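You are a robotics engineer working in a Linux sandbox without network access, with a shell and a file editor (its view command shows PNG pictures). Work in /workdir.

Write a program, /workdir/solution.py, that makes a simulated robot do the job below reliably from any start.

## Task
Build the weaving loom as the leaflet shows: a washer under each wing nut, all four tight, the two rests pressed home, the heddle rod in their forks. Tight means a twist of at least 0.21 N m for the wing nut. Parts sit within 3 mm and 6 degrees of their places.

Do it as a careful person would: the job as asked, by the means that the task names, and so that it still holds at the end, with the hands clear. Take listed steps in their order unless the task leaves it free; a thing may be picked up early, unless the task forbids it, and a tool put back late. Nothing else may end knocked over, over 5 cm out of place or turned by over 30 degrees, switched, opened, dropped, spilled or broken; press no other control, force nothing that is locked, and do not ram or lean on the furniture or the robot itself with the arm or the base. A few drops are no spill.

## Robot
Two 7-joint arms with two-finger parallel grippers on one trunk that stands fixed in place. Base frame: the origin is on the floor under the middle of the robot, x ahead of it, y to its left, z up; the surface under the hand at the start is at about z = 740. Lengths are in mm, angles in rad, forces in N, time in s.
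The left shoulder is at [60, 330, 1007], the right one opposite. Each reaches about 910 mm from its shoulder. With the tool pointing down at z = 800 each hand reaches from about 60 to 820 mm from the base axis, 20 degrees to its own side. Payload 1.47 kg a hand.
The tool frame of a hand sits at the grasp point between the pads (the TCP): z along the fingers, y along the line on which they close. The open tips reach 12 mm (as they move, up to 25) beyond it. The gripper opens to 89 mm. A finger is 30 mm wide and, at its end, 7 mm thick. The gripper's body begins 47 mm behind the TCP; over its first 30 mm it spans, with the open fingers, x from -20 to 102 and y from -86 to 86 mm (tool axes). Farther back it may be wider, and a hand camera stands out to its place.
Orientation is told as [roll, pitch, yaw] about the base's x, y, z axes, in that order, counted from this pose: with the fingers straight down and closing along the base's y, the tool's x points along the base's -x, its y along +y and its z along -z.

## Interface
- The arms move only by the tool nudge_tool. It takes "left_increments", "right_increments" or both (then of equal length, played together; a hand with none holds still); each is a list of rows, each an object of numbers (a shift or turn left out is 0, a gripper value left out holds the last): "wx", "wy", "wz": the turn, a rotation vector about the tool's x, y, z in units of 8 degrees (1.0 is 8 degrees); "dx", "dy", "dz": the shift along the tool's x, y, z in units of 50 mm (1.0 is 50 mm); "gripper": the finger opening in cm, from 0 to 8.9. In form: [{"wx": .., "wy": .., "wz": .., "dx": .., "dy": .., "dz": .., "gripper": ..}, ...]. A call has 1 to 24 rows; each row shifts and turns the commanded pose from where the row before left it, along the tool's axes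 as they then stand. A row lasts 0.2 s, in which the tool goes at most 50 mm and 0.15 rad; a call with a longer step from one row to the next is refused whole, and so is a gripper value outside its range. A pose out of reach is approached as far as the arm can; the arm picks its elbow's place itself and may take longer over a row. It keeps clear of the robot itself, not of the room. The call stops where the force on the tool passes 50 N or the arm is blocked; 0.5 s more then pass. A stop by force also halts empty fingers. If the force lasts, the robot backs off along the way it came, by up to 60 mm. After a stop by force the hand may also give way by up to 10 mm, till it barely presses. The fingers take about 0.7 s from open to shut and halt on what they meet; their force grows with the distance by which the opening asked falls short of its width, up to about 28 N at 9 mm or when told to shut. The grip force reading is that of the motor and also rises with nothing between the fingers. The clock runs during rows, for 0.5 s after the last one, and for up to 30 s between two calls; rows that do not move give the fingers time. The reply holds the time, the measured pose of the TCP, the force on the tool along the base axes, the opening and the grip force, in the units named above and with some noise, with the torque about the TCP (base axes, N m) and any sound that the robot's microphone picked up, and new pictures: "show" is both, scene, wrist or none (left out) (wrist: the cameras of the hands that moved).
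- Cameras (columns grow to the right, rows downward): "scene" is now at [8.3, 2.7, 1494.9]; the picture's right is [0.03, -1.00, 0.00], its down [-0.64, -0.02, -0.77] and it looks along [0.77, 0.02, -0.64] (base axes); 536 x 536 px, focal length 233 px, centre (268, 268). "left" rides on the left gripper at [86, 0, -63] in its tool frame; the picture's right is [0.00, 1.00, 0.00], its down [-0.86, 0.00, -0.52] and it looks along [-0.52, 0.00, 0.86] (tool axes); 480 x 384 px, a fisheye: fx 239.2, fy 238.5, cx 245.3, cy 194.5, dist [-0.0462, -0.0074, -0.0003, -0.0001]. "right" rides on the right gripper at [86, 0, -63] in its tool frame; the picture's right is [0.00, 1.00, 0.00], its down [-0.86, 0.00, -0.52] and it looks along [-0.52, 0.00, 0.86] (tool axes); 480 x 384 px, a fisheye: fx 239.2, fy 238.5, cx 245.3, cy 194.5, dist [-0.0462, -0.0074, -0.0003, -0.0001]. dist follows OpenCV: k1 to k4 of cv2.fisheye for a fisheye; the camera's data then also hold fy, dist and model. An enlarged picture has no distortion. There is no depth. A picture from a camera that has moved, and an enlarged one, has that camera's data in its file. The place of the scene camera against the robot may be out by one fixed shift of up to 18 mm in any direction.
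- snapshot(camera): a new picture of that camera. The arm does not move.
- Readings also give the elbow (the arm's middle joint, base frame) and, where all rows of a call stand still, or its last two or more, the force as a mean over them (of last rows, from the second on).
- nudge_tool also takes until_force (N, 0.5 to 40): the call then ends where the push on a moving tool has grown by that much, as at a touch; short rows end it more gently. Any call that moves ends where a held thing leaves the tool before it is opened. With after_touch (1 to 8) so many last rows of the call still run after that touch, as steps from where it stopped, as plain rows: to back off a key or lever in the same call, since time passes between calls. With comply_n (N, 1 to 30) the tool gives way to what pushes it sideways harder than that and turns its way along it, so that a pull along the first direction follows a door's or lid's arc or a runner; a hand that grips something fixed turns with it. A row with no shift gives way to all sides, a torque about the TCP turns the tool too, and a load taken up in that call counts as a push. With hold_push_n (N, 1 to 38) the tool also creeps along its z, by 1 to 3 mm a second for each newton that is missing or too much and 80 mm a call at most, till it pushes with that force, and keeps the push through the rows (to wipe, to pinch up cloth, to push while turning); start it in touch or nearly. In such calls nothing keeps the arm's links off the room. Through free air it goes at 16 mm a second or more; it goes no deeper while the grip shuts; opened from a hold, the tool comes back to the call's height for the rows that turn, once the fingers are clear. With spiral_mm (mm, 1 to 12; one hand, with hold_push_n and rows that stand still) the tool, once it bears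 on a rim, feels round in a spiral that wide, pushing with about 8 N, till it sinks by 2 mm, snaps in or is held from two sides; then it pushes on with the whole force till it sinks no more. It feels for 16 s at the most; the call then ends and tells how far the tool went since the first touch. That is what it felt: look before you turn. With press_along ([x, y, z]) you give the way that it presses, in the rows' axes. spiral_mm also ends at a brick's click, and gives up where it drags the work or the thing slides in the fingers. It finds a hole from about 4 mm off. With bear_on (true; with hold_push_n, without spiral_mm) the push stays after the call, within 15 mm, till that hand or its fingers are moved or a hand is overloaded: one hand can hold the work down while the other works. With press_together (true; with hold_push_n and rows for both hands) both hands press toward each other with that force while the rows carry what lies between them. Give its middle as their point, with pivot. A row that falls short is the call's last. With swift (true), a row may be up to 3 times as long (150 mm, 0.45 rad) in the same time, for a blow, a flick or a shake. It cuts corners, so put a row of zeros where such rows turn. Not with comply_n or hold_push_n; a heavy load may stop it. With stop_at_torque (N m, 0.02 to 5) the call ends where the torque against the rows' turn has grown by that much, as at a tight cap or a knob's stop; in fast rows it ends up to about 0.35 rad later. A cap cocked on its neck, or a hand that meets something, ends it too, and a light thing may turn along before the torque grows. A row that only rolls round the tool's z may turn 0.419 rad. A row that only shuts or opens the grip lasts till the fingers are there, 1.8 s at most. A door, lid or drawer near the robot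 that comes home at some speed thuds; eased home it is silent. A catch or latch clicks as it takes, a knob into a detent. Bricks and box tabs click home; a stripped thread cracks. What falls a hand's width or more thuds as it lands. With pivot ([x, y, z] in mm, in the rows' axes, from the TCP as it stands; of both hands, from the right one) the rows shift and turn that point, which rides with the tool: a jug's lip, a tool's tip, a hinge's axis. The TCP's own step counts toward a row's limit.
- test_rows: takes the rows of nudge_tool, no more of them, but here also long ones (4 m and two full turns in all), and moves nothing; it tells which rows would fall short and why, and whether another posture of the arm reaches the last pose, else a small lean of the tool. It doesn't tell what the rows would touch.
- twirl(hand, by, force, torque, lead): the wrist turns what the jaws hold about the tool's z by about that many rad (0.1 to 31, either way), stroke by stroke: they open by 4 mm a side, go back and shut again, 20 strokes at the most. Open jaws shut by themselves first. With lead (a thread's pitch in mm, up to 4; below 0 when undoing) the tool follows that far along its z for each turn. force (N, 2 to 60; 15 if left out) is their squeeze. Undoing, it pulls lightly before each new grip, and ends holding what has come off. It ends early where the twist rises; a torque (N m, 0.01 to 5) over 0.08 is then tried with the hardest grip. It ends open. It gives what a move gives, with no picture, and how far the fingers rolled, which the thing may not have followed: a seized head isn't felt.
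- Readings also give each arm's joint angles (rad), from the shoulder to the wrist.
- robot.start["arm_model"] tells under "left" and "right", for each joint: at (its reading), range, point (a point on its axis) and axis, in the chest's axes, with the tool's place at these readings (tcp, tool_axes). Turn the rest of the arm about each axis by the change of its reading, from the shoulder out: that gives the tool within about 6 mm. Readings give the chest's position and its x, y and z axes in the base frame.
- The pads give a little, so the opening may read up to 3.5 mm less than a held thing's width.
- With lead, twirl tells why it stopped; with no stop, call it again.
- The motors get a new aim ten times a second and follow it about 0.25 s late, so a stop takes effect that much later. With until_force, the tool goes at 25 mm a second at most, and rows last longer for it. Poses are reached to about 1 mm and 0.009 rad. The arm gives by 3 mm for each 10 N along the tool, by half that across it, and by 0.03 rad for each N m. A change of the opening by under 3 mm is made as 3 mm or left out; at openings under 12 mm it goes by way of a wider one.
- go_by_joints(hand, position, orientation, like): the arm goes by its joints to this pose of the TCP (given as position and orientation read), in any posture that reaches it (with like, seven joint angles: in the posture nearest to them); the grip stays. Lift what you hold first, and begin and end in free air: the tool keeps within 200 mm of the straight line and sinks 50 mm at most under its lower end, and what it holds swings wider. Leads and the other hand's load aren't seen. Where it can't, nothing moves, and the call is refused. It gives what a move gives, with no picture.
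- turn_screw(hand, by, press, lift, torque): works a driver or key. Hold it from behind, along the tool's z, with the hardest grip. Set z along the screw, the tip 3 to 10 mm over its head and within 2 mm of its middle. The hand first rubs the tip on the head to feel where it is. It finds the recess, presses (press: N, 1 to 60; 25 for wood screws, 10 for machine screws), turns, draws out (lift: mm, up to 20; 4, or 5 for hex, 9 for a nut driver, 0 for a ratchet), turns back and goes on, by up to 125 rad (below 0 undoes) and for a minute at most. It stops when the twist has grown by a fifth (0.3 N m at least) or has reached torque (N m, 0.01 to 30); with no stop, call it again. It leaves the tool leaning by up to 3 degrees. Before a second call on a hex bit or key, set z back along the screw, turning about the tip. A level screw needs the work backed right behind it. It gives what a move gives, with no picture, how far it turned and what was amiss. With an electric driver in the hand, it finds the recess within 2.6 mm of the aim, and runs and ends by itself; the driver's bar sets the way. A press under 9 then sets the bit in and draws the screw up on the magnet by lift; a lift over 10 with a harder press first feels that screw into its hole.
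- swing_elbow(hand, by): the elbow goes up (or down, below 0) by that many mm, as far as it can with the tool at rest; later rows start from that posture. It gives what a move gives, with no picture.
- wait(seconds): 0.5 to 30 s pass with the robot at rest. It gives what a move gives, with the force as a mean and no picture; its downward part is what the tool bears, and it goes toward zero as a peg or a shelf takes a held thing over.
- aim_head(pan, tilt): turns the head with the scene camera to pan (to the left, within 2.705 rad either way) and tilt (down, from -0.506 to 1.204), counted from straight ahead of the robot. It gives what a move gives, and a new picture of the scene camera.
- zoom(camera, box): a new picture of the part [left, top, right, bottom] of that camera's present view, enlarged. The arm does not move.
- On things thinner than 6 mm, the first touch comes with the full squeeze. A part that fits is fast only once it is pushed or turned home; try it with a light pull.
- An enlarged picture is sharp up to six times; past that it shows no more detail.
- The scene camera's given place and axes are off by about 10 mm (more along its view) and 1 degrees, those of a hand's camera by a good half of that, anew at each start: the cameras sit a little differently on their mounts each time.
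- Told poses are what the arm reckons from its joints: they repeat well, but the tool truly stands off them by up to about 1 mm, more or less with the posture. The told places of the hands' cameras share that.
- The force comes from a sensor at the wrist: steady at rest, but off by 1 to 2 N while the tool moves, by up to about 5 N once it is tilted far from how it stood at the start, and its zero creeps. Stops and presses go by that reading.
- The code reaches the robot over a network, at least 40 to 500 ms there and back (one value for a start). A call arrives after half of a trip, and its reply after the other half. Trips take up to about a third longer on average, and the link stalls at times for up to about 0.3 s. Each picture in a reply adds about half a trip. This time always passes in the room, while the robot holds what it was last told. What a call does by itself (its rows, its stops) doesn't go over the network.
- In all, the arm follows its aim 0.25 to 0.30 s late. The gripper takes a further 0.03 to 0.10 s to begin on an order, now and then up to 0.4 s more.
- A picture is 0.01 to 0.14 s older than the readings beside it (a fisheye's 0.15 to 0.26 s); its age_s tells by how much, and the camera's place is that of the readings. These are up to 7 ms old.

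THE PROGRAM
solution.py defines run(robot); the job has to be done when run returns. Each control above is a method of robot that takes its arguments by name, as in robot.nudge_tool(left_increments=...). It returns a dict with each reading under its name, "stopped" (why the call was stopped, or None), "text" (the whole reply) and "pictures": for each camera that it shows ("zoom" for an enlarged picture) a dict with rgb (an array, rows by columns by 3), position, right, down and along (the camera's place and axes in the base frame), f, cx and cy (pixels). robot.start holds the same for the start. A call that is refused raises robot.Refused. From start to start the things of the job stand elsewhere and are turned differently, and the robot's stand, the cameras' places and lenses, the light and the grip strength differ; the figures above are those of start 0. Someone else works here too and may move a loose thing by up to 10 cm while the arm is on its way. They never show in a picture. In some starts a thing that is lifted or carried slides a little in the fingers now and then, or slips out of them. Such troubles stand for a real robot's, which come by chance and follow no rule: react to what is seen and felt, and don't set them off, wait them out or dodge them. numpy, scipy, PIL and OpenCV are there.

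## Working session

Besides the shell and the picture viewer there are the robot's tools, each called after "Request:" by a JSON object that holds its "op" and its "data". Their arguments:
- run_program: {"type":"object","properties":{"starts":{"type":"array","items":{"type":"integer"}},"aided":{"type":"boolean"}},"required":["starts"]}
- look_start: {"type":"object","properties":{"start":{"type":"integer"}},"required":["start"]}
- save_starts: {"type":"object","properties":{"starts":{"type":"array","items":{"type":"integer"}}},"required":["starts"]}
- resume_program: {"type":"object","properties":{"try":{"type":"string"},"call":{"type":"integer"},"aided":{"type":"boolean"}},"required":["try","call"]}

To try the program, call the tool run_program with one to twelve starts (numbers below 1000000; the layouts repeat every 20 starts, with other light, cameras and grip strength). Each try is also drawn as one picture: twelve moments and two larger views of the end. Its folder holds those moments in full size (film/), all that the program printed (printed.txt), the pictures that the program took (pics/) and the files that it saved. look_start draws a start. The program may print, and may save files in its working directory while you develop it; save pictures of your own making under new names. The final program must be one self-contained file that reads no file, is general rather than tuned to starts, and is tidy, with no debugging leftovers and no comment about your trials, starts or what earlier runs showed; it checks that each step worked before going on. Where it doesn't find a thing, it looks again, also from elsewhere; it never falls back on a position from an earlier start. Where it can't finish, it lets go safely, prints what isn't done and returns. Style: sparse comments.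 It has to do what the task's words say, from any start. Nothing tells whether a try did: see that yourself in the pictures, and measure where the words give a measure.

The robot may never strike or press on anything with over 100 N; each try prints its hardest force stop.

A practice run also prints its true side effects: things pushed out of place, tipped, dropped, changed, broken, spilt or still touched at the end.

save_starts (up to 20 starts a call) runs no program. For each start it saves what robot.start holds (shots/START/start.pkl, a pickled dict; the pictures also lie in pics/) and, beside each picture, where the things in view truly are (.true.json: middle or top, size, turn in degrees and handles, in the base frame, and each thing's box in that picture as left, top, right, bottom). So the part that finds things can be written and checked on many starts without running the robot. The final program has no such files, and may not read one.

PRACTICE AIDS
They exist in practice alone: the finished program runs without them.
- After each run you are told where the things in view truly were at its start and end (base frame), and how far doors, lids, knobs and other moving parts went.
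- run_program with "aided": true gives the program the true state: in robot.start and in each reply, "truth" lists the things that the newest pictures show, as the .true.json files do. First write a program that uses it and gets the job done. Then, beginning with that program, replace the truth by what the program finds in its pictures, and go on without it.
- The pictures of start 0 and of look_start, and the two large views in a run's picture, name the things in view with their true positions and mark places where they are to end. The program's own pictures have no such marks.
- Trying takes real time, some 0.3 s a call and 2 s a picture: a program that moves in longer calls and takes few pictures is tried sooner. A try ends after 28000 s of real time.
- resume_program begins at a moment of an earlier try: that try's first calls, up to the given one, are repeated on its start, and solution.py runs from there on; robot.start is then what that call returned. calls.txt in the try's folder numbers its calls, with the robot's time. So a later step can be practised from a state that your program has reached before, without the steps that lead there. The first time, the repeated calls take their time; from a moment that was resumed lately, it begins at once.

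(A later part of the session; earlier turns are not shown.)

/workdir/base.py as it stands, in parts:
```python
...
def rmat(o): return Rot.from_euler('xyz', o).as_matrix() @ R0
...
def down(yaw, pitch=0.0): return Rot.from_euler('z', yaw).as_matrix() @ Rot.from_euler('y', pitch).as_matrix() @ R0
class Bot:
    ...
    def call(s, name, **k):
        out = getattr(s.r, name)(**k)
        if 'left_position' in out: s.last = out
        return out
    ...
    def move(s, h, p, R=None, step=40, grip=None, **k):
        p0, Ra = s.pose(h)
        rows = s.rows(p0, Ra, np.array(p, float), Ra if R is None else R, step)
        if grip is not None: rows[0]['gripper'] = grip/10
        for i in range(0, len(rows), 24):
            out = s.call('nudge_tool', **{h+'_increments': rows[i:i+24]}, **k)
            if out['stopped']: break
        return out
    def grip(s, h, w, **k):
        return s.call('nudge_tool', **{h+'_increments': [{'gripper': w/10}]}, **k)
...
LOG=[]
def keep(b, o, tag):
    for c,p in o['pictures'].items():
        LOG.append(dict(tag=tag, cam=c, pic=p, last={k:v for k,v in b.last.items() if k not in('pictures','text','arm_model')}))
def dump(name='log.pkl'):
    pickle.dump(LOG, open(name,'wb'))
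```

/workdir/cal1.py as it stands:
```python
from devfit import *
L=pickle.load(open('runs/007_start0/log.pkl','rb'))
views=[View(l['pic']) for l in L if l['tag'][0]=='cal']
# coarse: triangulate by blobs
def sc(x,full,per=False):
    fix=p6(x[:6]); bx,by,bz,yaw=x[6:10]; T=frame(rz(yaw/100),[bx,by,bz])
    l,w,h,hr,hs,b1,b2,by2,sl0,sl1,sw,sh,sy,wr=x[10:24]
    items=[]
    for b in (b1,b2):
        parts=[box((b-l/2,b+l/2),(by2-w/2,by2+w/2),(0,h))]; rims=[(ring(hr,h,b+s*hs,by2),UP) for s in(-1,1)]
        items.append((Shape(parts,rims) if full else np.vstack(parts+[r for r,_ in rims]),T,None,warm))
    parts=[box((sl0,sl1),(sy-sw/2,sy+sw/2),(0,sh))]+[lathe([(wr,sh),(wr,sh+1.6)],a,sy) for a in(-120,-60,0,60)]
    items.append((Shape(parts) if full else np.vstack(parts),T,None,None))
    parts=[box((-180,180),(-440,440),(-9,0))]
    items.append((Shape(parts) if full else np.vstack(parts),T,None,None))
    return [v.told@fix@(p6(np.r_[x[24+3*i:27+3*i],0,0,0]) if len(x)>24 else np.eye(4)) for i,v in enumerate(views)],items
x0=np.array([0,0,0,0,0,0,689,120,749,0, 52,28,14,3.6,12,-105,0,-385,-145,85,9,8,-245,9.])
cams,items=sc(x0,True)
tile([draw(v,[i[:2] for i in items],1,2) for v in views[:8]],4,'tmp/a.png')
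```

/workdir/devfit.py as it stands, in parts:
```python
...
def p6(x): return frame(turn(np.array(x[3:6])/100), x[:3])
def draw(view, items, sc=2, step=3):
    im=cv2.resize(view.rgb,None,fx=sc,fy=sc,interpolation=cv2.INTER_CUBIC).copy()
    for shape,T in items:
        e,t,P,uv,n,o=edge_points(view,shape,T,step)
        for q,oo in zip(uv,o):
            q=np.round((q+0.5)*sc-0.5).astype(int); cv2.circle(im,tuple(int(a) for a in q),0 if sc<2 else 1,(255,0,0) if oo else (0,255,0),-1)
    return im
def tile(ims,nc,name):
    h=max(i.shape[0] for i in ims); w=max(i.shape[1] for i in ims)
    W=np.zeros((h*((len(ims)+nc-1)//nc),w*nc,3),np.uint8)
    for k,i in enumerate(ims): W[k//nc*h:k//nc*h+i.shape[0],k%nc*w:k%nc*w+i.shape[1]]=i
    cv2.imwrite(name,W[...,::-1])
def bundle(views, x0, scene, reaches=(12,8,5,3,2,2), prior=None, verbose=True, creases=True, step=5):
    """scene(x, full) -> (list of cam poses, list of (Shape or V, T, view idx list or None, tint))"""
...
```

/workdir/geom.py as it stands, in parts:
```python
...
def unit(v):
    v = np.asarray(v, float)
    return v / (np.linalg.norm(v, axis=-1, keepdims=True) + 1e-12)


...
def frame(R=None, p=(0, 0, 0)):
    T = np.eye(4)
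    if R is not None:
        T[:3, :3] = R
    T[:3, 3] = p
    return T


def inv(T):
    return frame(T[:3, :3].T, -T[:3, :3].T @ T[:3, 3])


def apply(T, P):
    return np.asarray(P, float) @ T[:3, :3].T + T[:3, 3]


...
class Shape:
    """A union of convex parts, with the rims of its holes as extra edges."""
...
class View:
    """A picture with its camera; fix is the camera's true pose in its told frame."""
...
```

View /workdir/tmp/a.png

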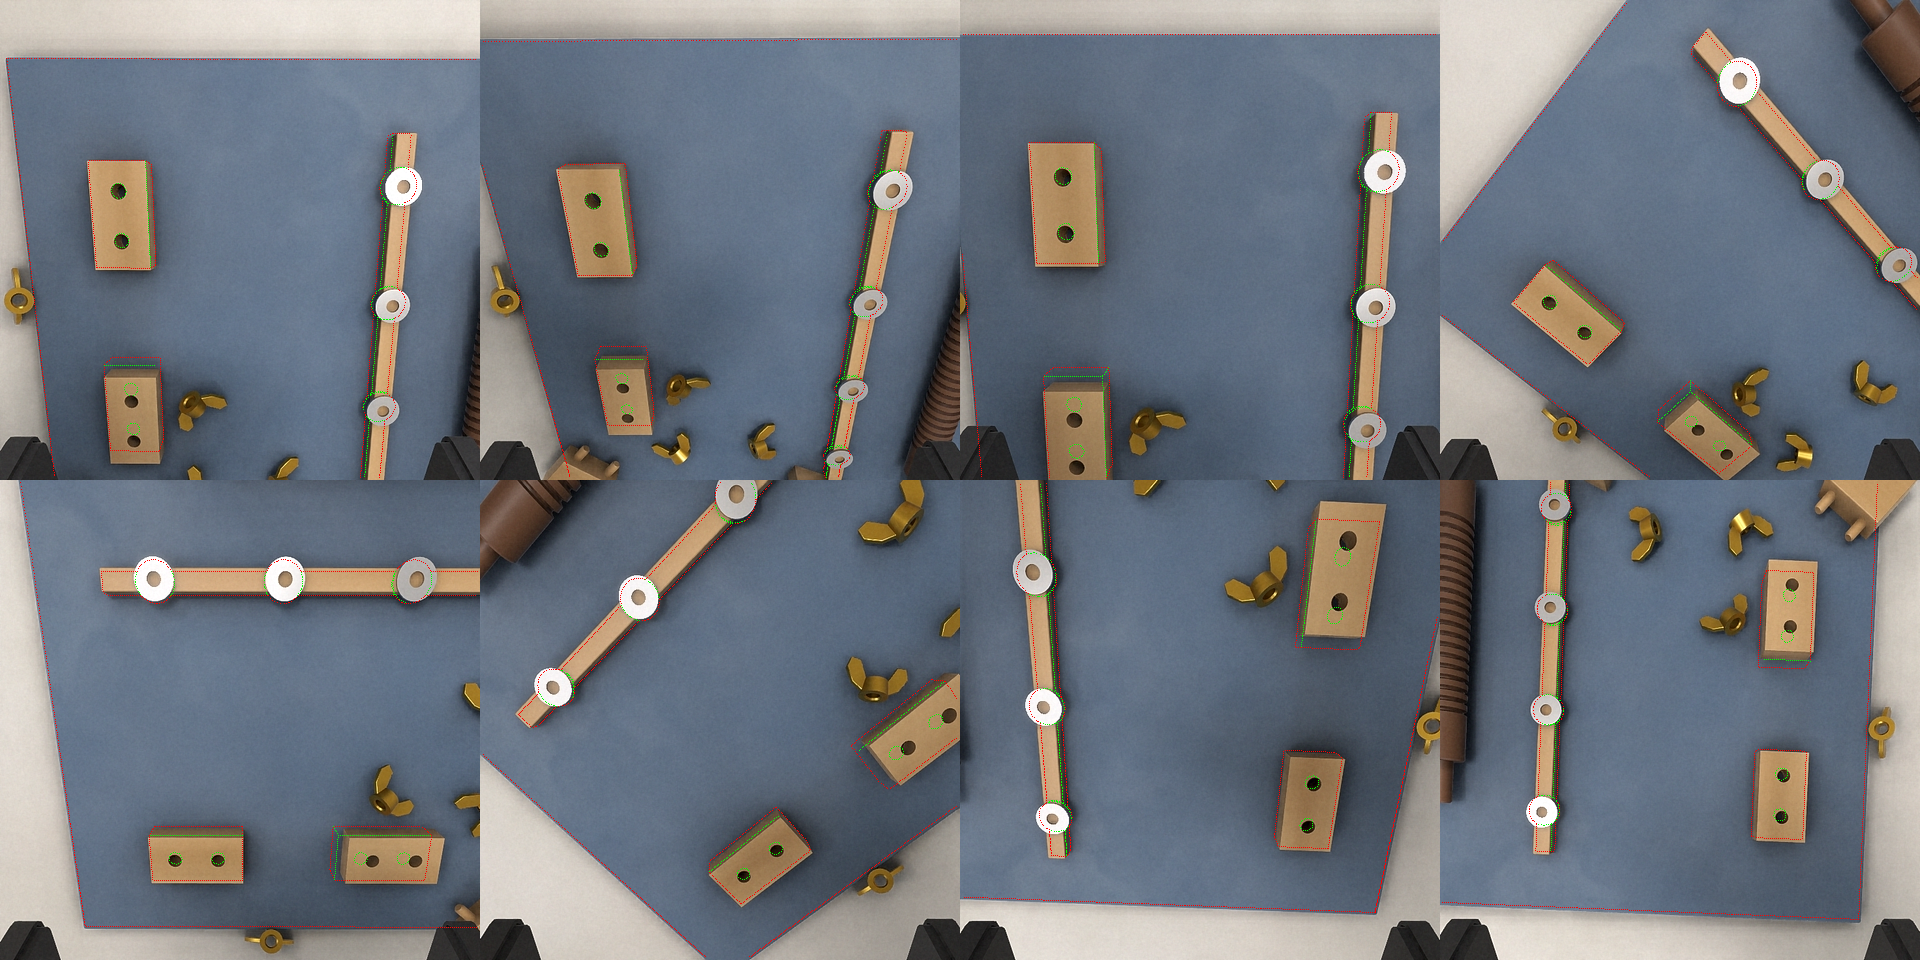

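```bash
cd /workdir; sed -i '/^cams,items=sc/,$d' cal1.py; cat >> cal1.py <<'E'
np.set_printoptions(precision=2,suppress=True,linewidth=150)
x0[16]=8; x0[10]=53; x0[11]=29
x,items=bundle(views,x0,sc,prior=np.full(len(x0),30.))
print(x)
x1=np.r_[x,np.zeros(3*len(views))]
x,items=bundle(views,x1,sc,reaches=(2,2),prior=np.r_[np.full(len(x0),30.),np.full(3*len(views),0.1)])
print(x[:24]); print(x[24:].reshape(-1,3))
tile([draw(v,[i[:2] for i in items],2,3)[:700] for v in views[4:6]],2,'tmp/a.png')
E
time python3 cal1.py
```

```text
12 7945 med 0.599 inl 0.7
8 7929 med 0.519 inl 0.75
5 7967 med 0.436 inl 0.8
3 7950 med 0.362 inl 0.87
2 7928 med 0.342 inl 0.9
2 7934 med 0.347 inl 0.9
[   0.7    -2.13    4.05   -0.22   -0.55    0.95  692.77  119.77  748.11   -1.07   52.05   28.01   14.33    3.63   12.02 -105.26    4.95 -385.25
 -145.07   84.89    9.5     8.27 -244.85    8.96]
2 7936 med 0.163 inl 0.93
2 7922 med 0.154 inl 0.94
[   0.08   -2.08    3.41   -0.26   -0.15    0.    689.44  120.74  748.81   -0.06   52.16   28.07   14.19    3.64   12.03 -105.31    4.99 -385.35
 -145.18   84.42    9.6     8.14 -244.96    9.  ]
[[ 0.   -0.04  0.09]
 [ 0.04  0.1   0.01]
 [-0.05 -0.4  -0.02]
 [ 0.18 -0.    0.02]
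 [-0.03 -0.1  -0.26]
 [-0.3   0.01 -0.13]
 [-0.3   0.24  0.04]
 [-0.48  0.02  0.5 ]
 [-0.   -0.03 -0.04]
 [ 0.27  0.14 -0.01]
 [ 0.22 -0.   -0.07]
 [ 0.3   0.55  0.02]
 [ 0.16  0.36 -0.16]
 [-0.01 -0.6   0.23]]
real	0m12.713s
user	0m19.269s
sys	0m0.280s
```

```bash
cd /workdir; cat > fing.py <<'E'
from devfit import *
np.set_printoptions(precision=2,suppress=True,linewidth=150)
CAM=frame(Rot.from_matrix(np.array([[0,1,0],[-.8562,0,-.5168],[-.5168,0,.8562]]).T).as_matrix(),[86,0,-63])
def tip(w): return -30.04+np.sqrt(55**2-(w/2-8.94)**2)
def rounded(hx,z0,z1,r,y0,y1):
    a=np.linspace(0,np.pi/2,5)
    o=[(s*(hx-r+r*np.cos(t)),z1-r+r*np.sin(t)) for s in(-1,1) for t in a]+[(-hx,z0),(hx,z0)]
    return np.array([[x,y,z] for x,z in o for y in(y0,y1)])
def finger(w,s,q):
    hx,r,y1,y2,L,px,pz,pr,rx,rt,ry,rr=q
    parts=[rounded(hx,-L,0,r,y1,y2),rounded(px,-L+1,-pz,pr,0,y1),rounded(rx,-L,-rt,rr,y2,ry)]
    return [(p+[0,w/2,tip(w)])*[1,s,1] for p in parts]
q0=np.array([15,4,1.5,7,37.5,14,1,3.5,8,7,13,5])
if __name__=='__main__':
    L=pickle.load(open('runs/007_start0/log.pkl','rb'))
    L=[l for l in L if l['tag'][0]=='fing' and l['tag'][1]=='right']
    fix=p6([0.08,-2.08,3.41,-0.26,-0.15,0])
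    ims=[]
    for l in L:
        v=View(l['pic'],fix); T=v.told@inv(CAM); w=l['last']['right_gripper_width']
        print(l['tag'],w,T[:3,3],l['last']['right_position'],Rot.from_matrix(T[:3,:3]@np.diag([-1,1,-1])).as_euler('xyz')*100,l['last']['right_orientation'])
        v.rgb=(255*(v.rgb/255)**0.5).astype(np.uint8)
        ims.append(draw(v,[(Shape(finger(w,1,q0)+finger(w,-1,q0)),T)],3,2))
    tile([ims[4][200:1100,:1440],ims[5][200:1100,:1440]],1,'tmp/a.png')
E
python3 fing.py
```

```text
('fing', 'right', 89) 88.8 [ 330.16 -199.89  881.05] [330.4, -200.2, 880.5] [ 0.13  0.06 -0.2 ] [0.002, 0.0, -0.002]
('fing', 'right', 89) 88.8 [ 330.16 -199.89  881.05] [330.4, -200.2, 880.5] [ 0.13  0.06 -0.2 ] [0.002, 0.0, -0.002]
('fing', 'right', 89) 88.8 [ 330.16 -199.89  881.05] [330.4, -200.2, 880.5] [ 0.13  0.06 -0.2 ] [0.002, 0.0, -0.002]
('fing', 'right', 89) 88.8 [ 330.16 -199.89  881.05] [330.4, -200.2, 880.5] [ 0.13  0.06 -0.2 ] [0.002, 0.0, -0.002]
('fing', 'right', 60) 60.1 [ 330.16 -199.89  881.05] [330.4, -200.2, 880.5] [ 0.13  0.06 -0.2 ] [0.002, 0.0, -0.002]
('fing', 'right', 30) 30.0 [ 330.16 -199.89  881.05] [330.4, -200.2, 880.5] [ 0.13  0.06 -0.21] [0.002, 0.0, -0.002]
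('fing', 'right', 0) 0.0 [ 330.16 -199.89  881.05] [330.4, -200.2, 880.5] [ 0.13  0.06 -0.21] [0.002, 0.0, -0.002]
```

View /workdir/tmp/a.png

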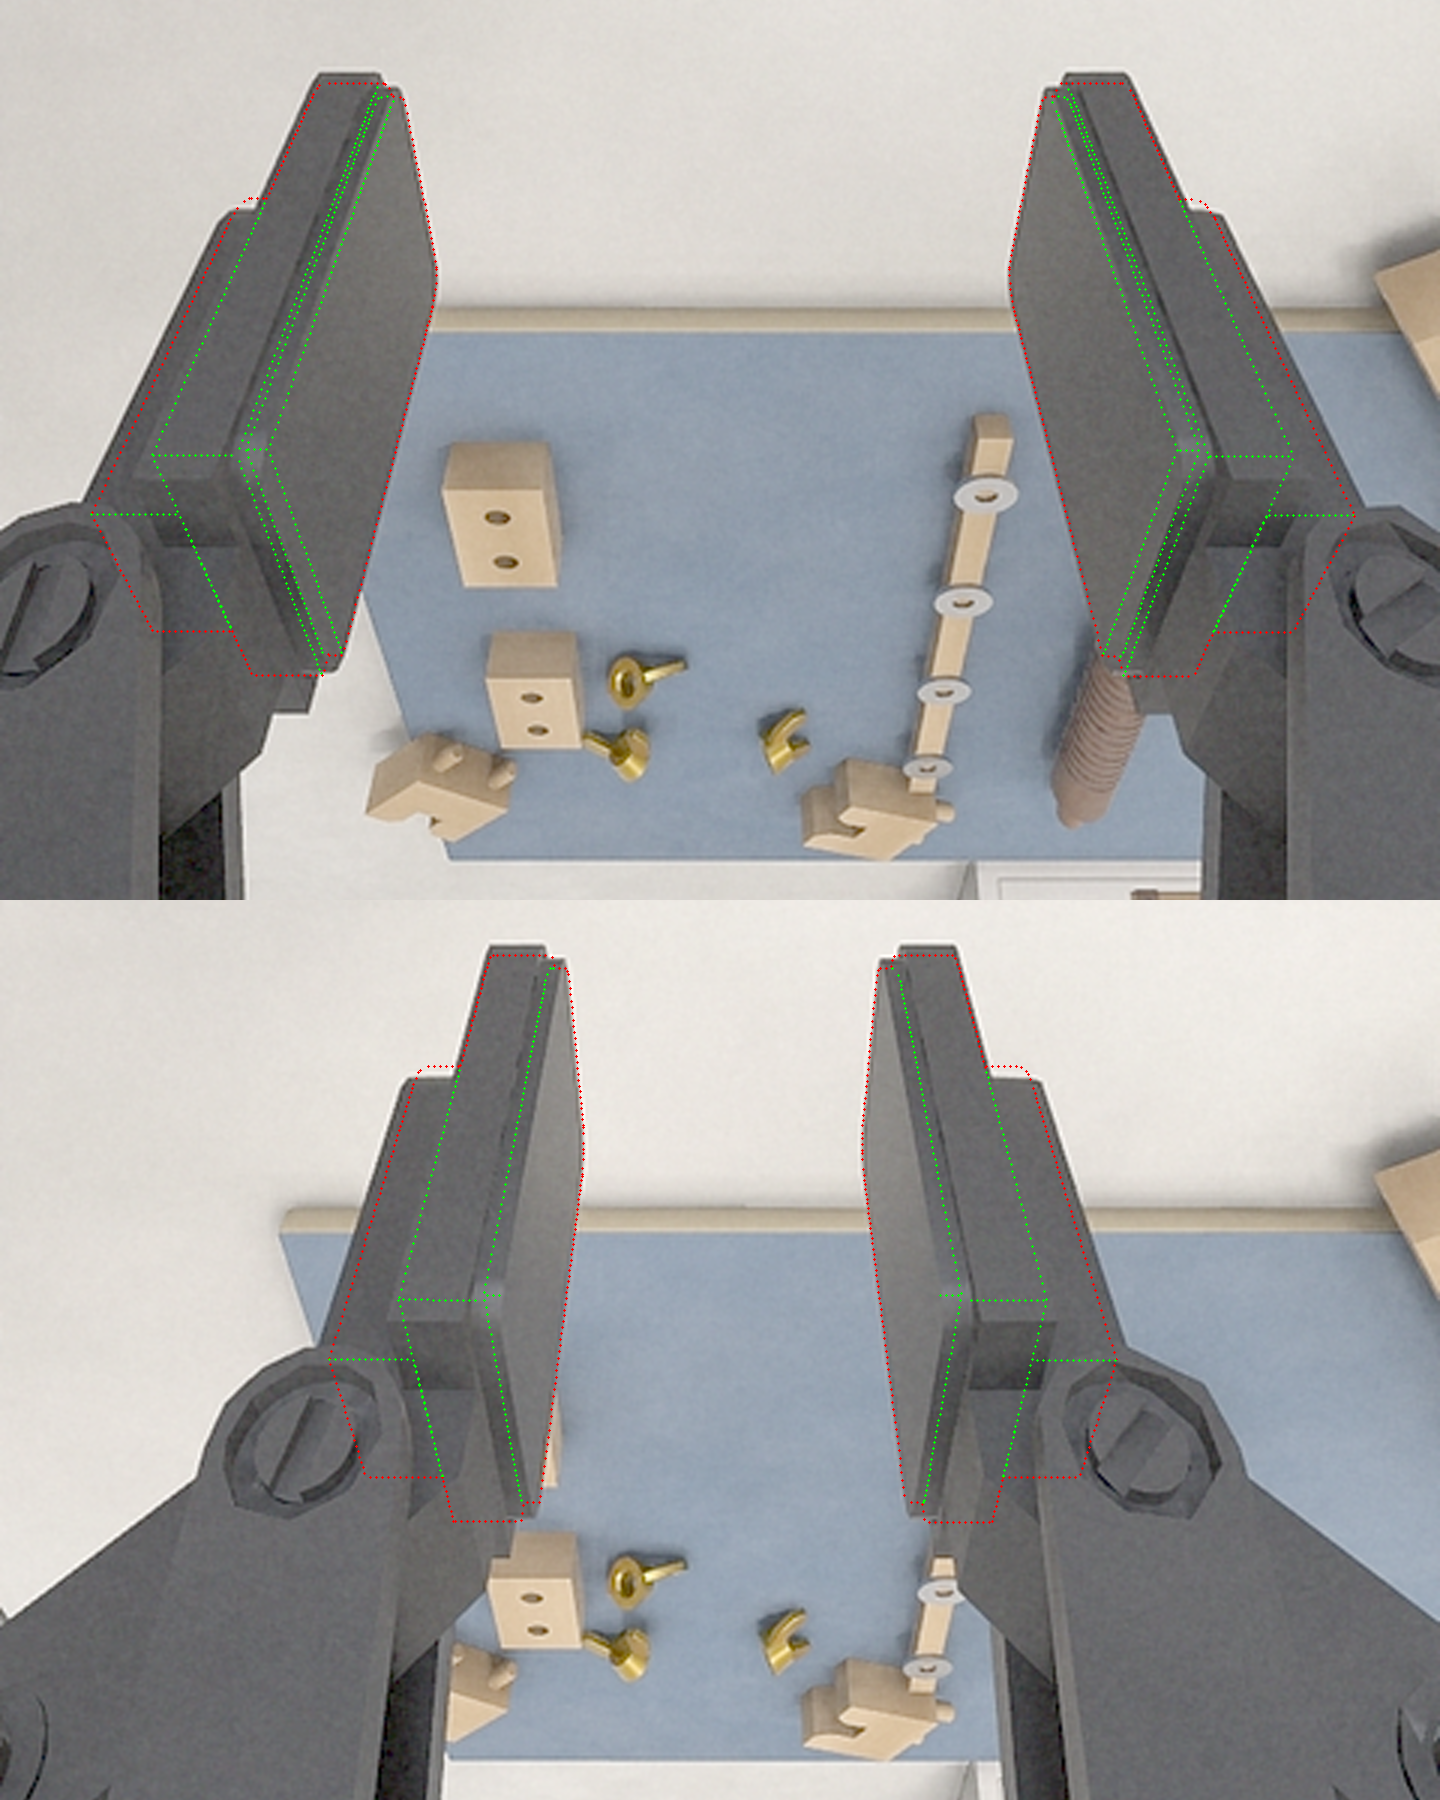

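```bash
cd /workdir; cat > kin.py <<'E'
from geom import *
class Arm:
    def __init__(self, model, chest):
        self.at = np.array(model['at']); self.range = np.array(model['range'])
        self.point = np.array(model['point']) + chest; self.axis = unit(model['axis'])
        self.tool = frame(Rot.from_matrix(np.array(model['tool_axes']).T).as_matrix(), np.array(model['tcp']) + chest)
    def forward(self, q):
        T = np.eye(4); pts=[]; axes=[]
        for R,p,a in zip(Rot.from_rotvec(self.axis*(q-self.at)[:,None]).as_matrix(), self.point, self.axis):
            pts.append(apply(T,p)); axes.append(T[:3,:3]@a)
            T = T@frame(R, p-R@p)
        return T@self.tool, np.array(pts), np.array(axes)
    def solve(self, goal, q, liked=None):
        q=np.array(q,float)
        for i in range(100):
            T,pts,axes=self.forward(q)
            e=np.r_[(goal[:3,3]-T[:3,3])/300, Rot.from_matrix(goal[:3,:3]@T[:3,:3].T).as_rotvec()]
            J=np.vstack([np.cross(axes,T[:3,3]-pts).T/300, axes.T])
            Ji=J.T@np.linalg.inv(J@J.T+1e-3*np.eye(6))
            d=Ji@e
            if liked is not None and i<70: d+=0.3*(np.eye(7)-Ji@J)@(liked-q)
            q=np.clip(q+d/max(1,abs(d).max()/0.3),self.range[:,0]+0.03,self.range[:,1]-0.03)
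        return q,np.linalg.norm(e)
E
python3 - <<'E'
from kin import *
from fing import CAM
from base import rmat,down
import pickle
np.set_printoptions(precision=2,suppress=True,linewidth=150)
for i in range(6):
    s=pickle.load(open(f'shots/{i}/start.pkl','rb'))
    for h in ('left','right'):
        T=frame(rmat(s[h+'_orientation']),s[h+'_position']); M=inv(T)@View(s['pictures'][h]).told
        print(i,h,M[:3,3],Rot.from_matrix(CAM[:3,:3].T@M[:3,:3]).as_rotvec()*100)
for h,sg in (('right',-1),('left',1)):
    A=Arm(s['arm_model'][h],s['chest position'])
    print(A.forward(np.zeros(7)))
    for p,yaw in (([600,100*sg,780],-np.pi),([600,-100*sg,780],-np.pi),([750,250*sg,780],-np.pi),([500,300*sg,780],-np.pi),([500,300*sg,780],0.01)):
        liked=np.array([0.3,0.3,0,1.2,0,0.9,0])
        print(p,yaw,A.solve(frame(down(yaw),p),liked,liked))
E
cat > prog.py <<'E'
import sys; sys.path.insert(0,'/workdir')
from kin import *
def run(robot):
    b = Bot(robot)
    tr = [t for t in robot.start['truth'] if t['name']=='heddle rod'][0]['centre']
    B = np.array([tr[0]+10, tr[1]+187, 749.])
    LOG.append(dict(tag=('board',),B=B,start={k:v for k,v in robot.start.items() if k!='truth'}))
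    for h,s in (('left',1),('right',-1)):
        b.move(h, [380, 200*s, 900], down(0,0.4))
        for w in (89, 50, 20):
            b.grip(h, w); b.call('wait', seconds=0.5)
            keep(b, robot.zoom(camera=h, box={89:[120,140,370,384],50:[160,205,330,375],20:[175,215,315,355]}[w]), ('fing',h,w))
        b.grip(h,89)
    b.move('left',[400,400,1000],down(0))
    h='right'; A=Arm(robot.start['arm_model'][h],robot.start['chest position'])
    P = B+[-80,-320,75]
    liked=np.array([0.0,0.3,0,1.2,0,0.9,0])
    b.move(h,[450,-250,950],down(0))
    q,e=A.solve(frame(down(-np.pi),P+[0,0,60]),liked,liked); print(q.round(2),e)
    o=b.call('go_by_joints',hand=h,position=list(P+[0,0,60]),orientation=[0,0,np.pi],like=list(q)); print(o['text'])
    b.move(h,P,down(-np.pi)); print(b.last['right_joint angles'])
    def shot(tag):
        o=b.call('wait',seconds=0.5); print(tag,o['right_position'],o['right_orientation'],o['right_joint angles'],o['right_elbow'])
        keep(b, robot.zoom(camera=h,box=[125,10,365,250]), (tag,h))
    shot('spin')
    for a in (1,1,-1,-1,-1,-1,1,1):
        b.call('nudge_tool',right_increments=[dict(wz=2.2*a)]*4)
        shot('spin')
    for d in ([90,0,0],[90,130,0],[0,130,0],[60,60,130]):
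        b.move(h,P+d,down(-np.pi)); shot('shift')
    dump()
E
cat base.py prog.py > solution.py
```

```text
0 left [ 86.2    0.39 -61.9 ] [ 0.   -0.06  0.09]
0 right [ 86.     0.45 -63.4 ] [-0.01 -0.05 -0.02]
1 left [ 85.7  -0.3 -62.4] [ 0.06 -0.07  0.11]
1 right [ 85.87  -0.23 -63.47] [ 0.1  -0.11  0.25]
2 left [ 86.6    0.17 -62.1 ] [-0.07  0.01  0.03]
2 right [ 86.3   0.5 -63.5] [-0.19  0.05  0.04]
3 left [ 81.1   -0.56 -53.2 ] [-0.05  0.12  0.04]
3 right [ 86.5  -0.3 -63.5] [-0.03 -0.    0.02]
4 left [ 86.6   -0.24 -61.8 ] [ 0.03 -0.   -0.05]
4 right [ 86.97   0.25 -63.57] [ 0.16 -0.02  0.12]
5 left [ 86.4  -0.5 -62. ] [-0.14  0.02 -0.12]
5 right [ 86.6  -0.6 -63.5] [-0.11  0.06 -0.01]
(array([[  -1.  ,   -0.  ,   -0.  ,  -40.83],
       [   0.  ,   -1.  ,   -0.  , -330.08],
       [  -0.  ,   -0.  ,    1.  , 1889.28],
       [   0.  ,    0.  ,    0.  ,    1.  ]]), array([[  60.2 , -330.  , 1007.  ],
       [  60.2 , -330.  , 1007.  ],
       [  60.2 , -330.  , 1300.05],
       [ 112.7 , -330.01, 1300.04],
       [  35.25, -330.07, 1642.55],
       [  35.25, -330.07, 1642.55],
       [ -40.81, -330.05, 1739.48]]), array([[ 0.,  0.,  1.],
       [ 0.,  1.,  0.],
       [-0., -0.,  1.],
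       [ 0.,  1.,  0.],
       [-0., -0.,  1.],
       [ 0.,  1.,  0.],
       [-0., -0.,  1.]]))
[600, -100, 780] -3.141592653589793 (array([ 0.44,  0.62, -0.04,  1.73,  0.04,  0.79,  0.38]), np.float64(1.847638022801197e-15))
[600, 100, 780] -3.141592653589793 (array([ 0.69,  1.  , -0.03,  1.06,  0.03,  1.08,  0.66]), np.float64(1.6704641896320382e-15))
[750, -250, 780] -3.141592653589793 (array([ 0.14,  1.03, -0.05,  1.01,  0.05,  1.1 ,  0.09]), np.float64(9.135046258538105e-16))
[500, -300, 780] -3.141592653589793 (array([ 0.19,  0.24, -0.11,  2.36,  0.05,  0.55,  0.03]), np.float64(6.797205101236935e-16))
[500, -300, 780] 0.01 (array([-0.35,  0.26,  0.41,  2.35, -0.2 ,  0.56, -2.94]), np.float64(1.910756286301961e-15))
(array([[  -1.  ,   -0.  ,   -0.  ,  -41.06],
       [   0.  ,   -1.  ,    0.  ,  330.13],
       [  -0.  ,    0.  ,    1.  , 1889.36],
       [   0.  ,    0.  ,    0.  ,    1.  ]]), array([[  60.2 ,  330.  , 1007.  ],
       [  60.2 ,  330.  , 1007.  ],
       [  60.24,  329.96, 1300.03],
       [ 112.65,  330.02, 1300.02],
       [  35.1 ,  329.99, 1642.55],
       [  35.1 ,  329.99, 1642.55],
       [ -40.95,  330.09, 1739.56]]), array([[ 0.,  0., -1.],
       [ 0.,  1.,  0.],
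       [-0., -0., -1.],
       [ 0.,  1., -0.],
       [ 0., -0., -1.],
       [ 0.,  1., -0.],
       [ 0., -0., -1.]]))
[600, 100, 780] -3.141592653589793 (array([ 0.44,  0.62, -0.04,  1.73,  0.04,  0.79,  0.38]), np.float64(3.999931437175983e-16))
[600, -100, 780] -3.141592653589793 (array([ 0.69,  1.  , -0.03,  1.06,  0.03,  1.08,  0.66]), np.float64(1.0009765882038972e-15))
[750, 250, 780] -3.141592653589793 (array([ 0.14,  1.03, -0.05,  1.02,  0.05,  1.1 ,  0.09]), np.float64(1.2393316425895117e-15))
[500, 300, 780] -3.141592653589793 (array([ 0.19,  0.24, -0.11,  2.36,  0.05,  0.55,  0.03]), np.float64(9.051732243381716e-16))
[500, 300, 780] 0.01 (array([-0.35,  0.26,  0.4 ,  2.35, -0.19,  0.56, -2.92]), np.float64(8.052441968893689e-16))
```

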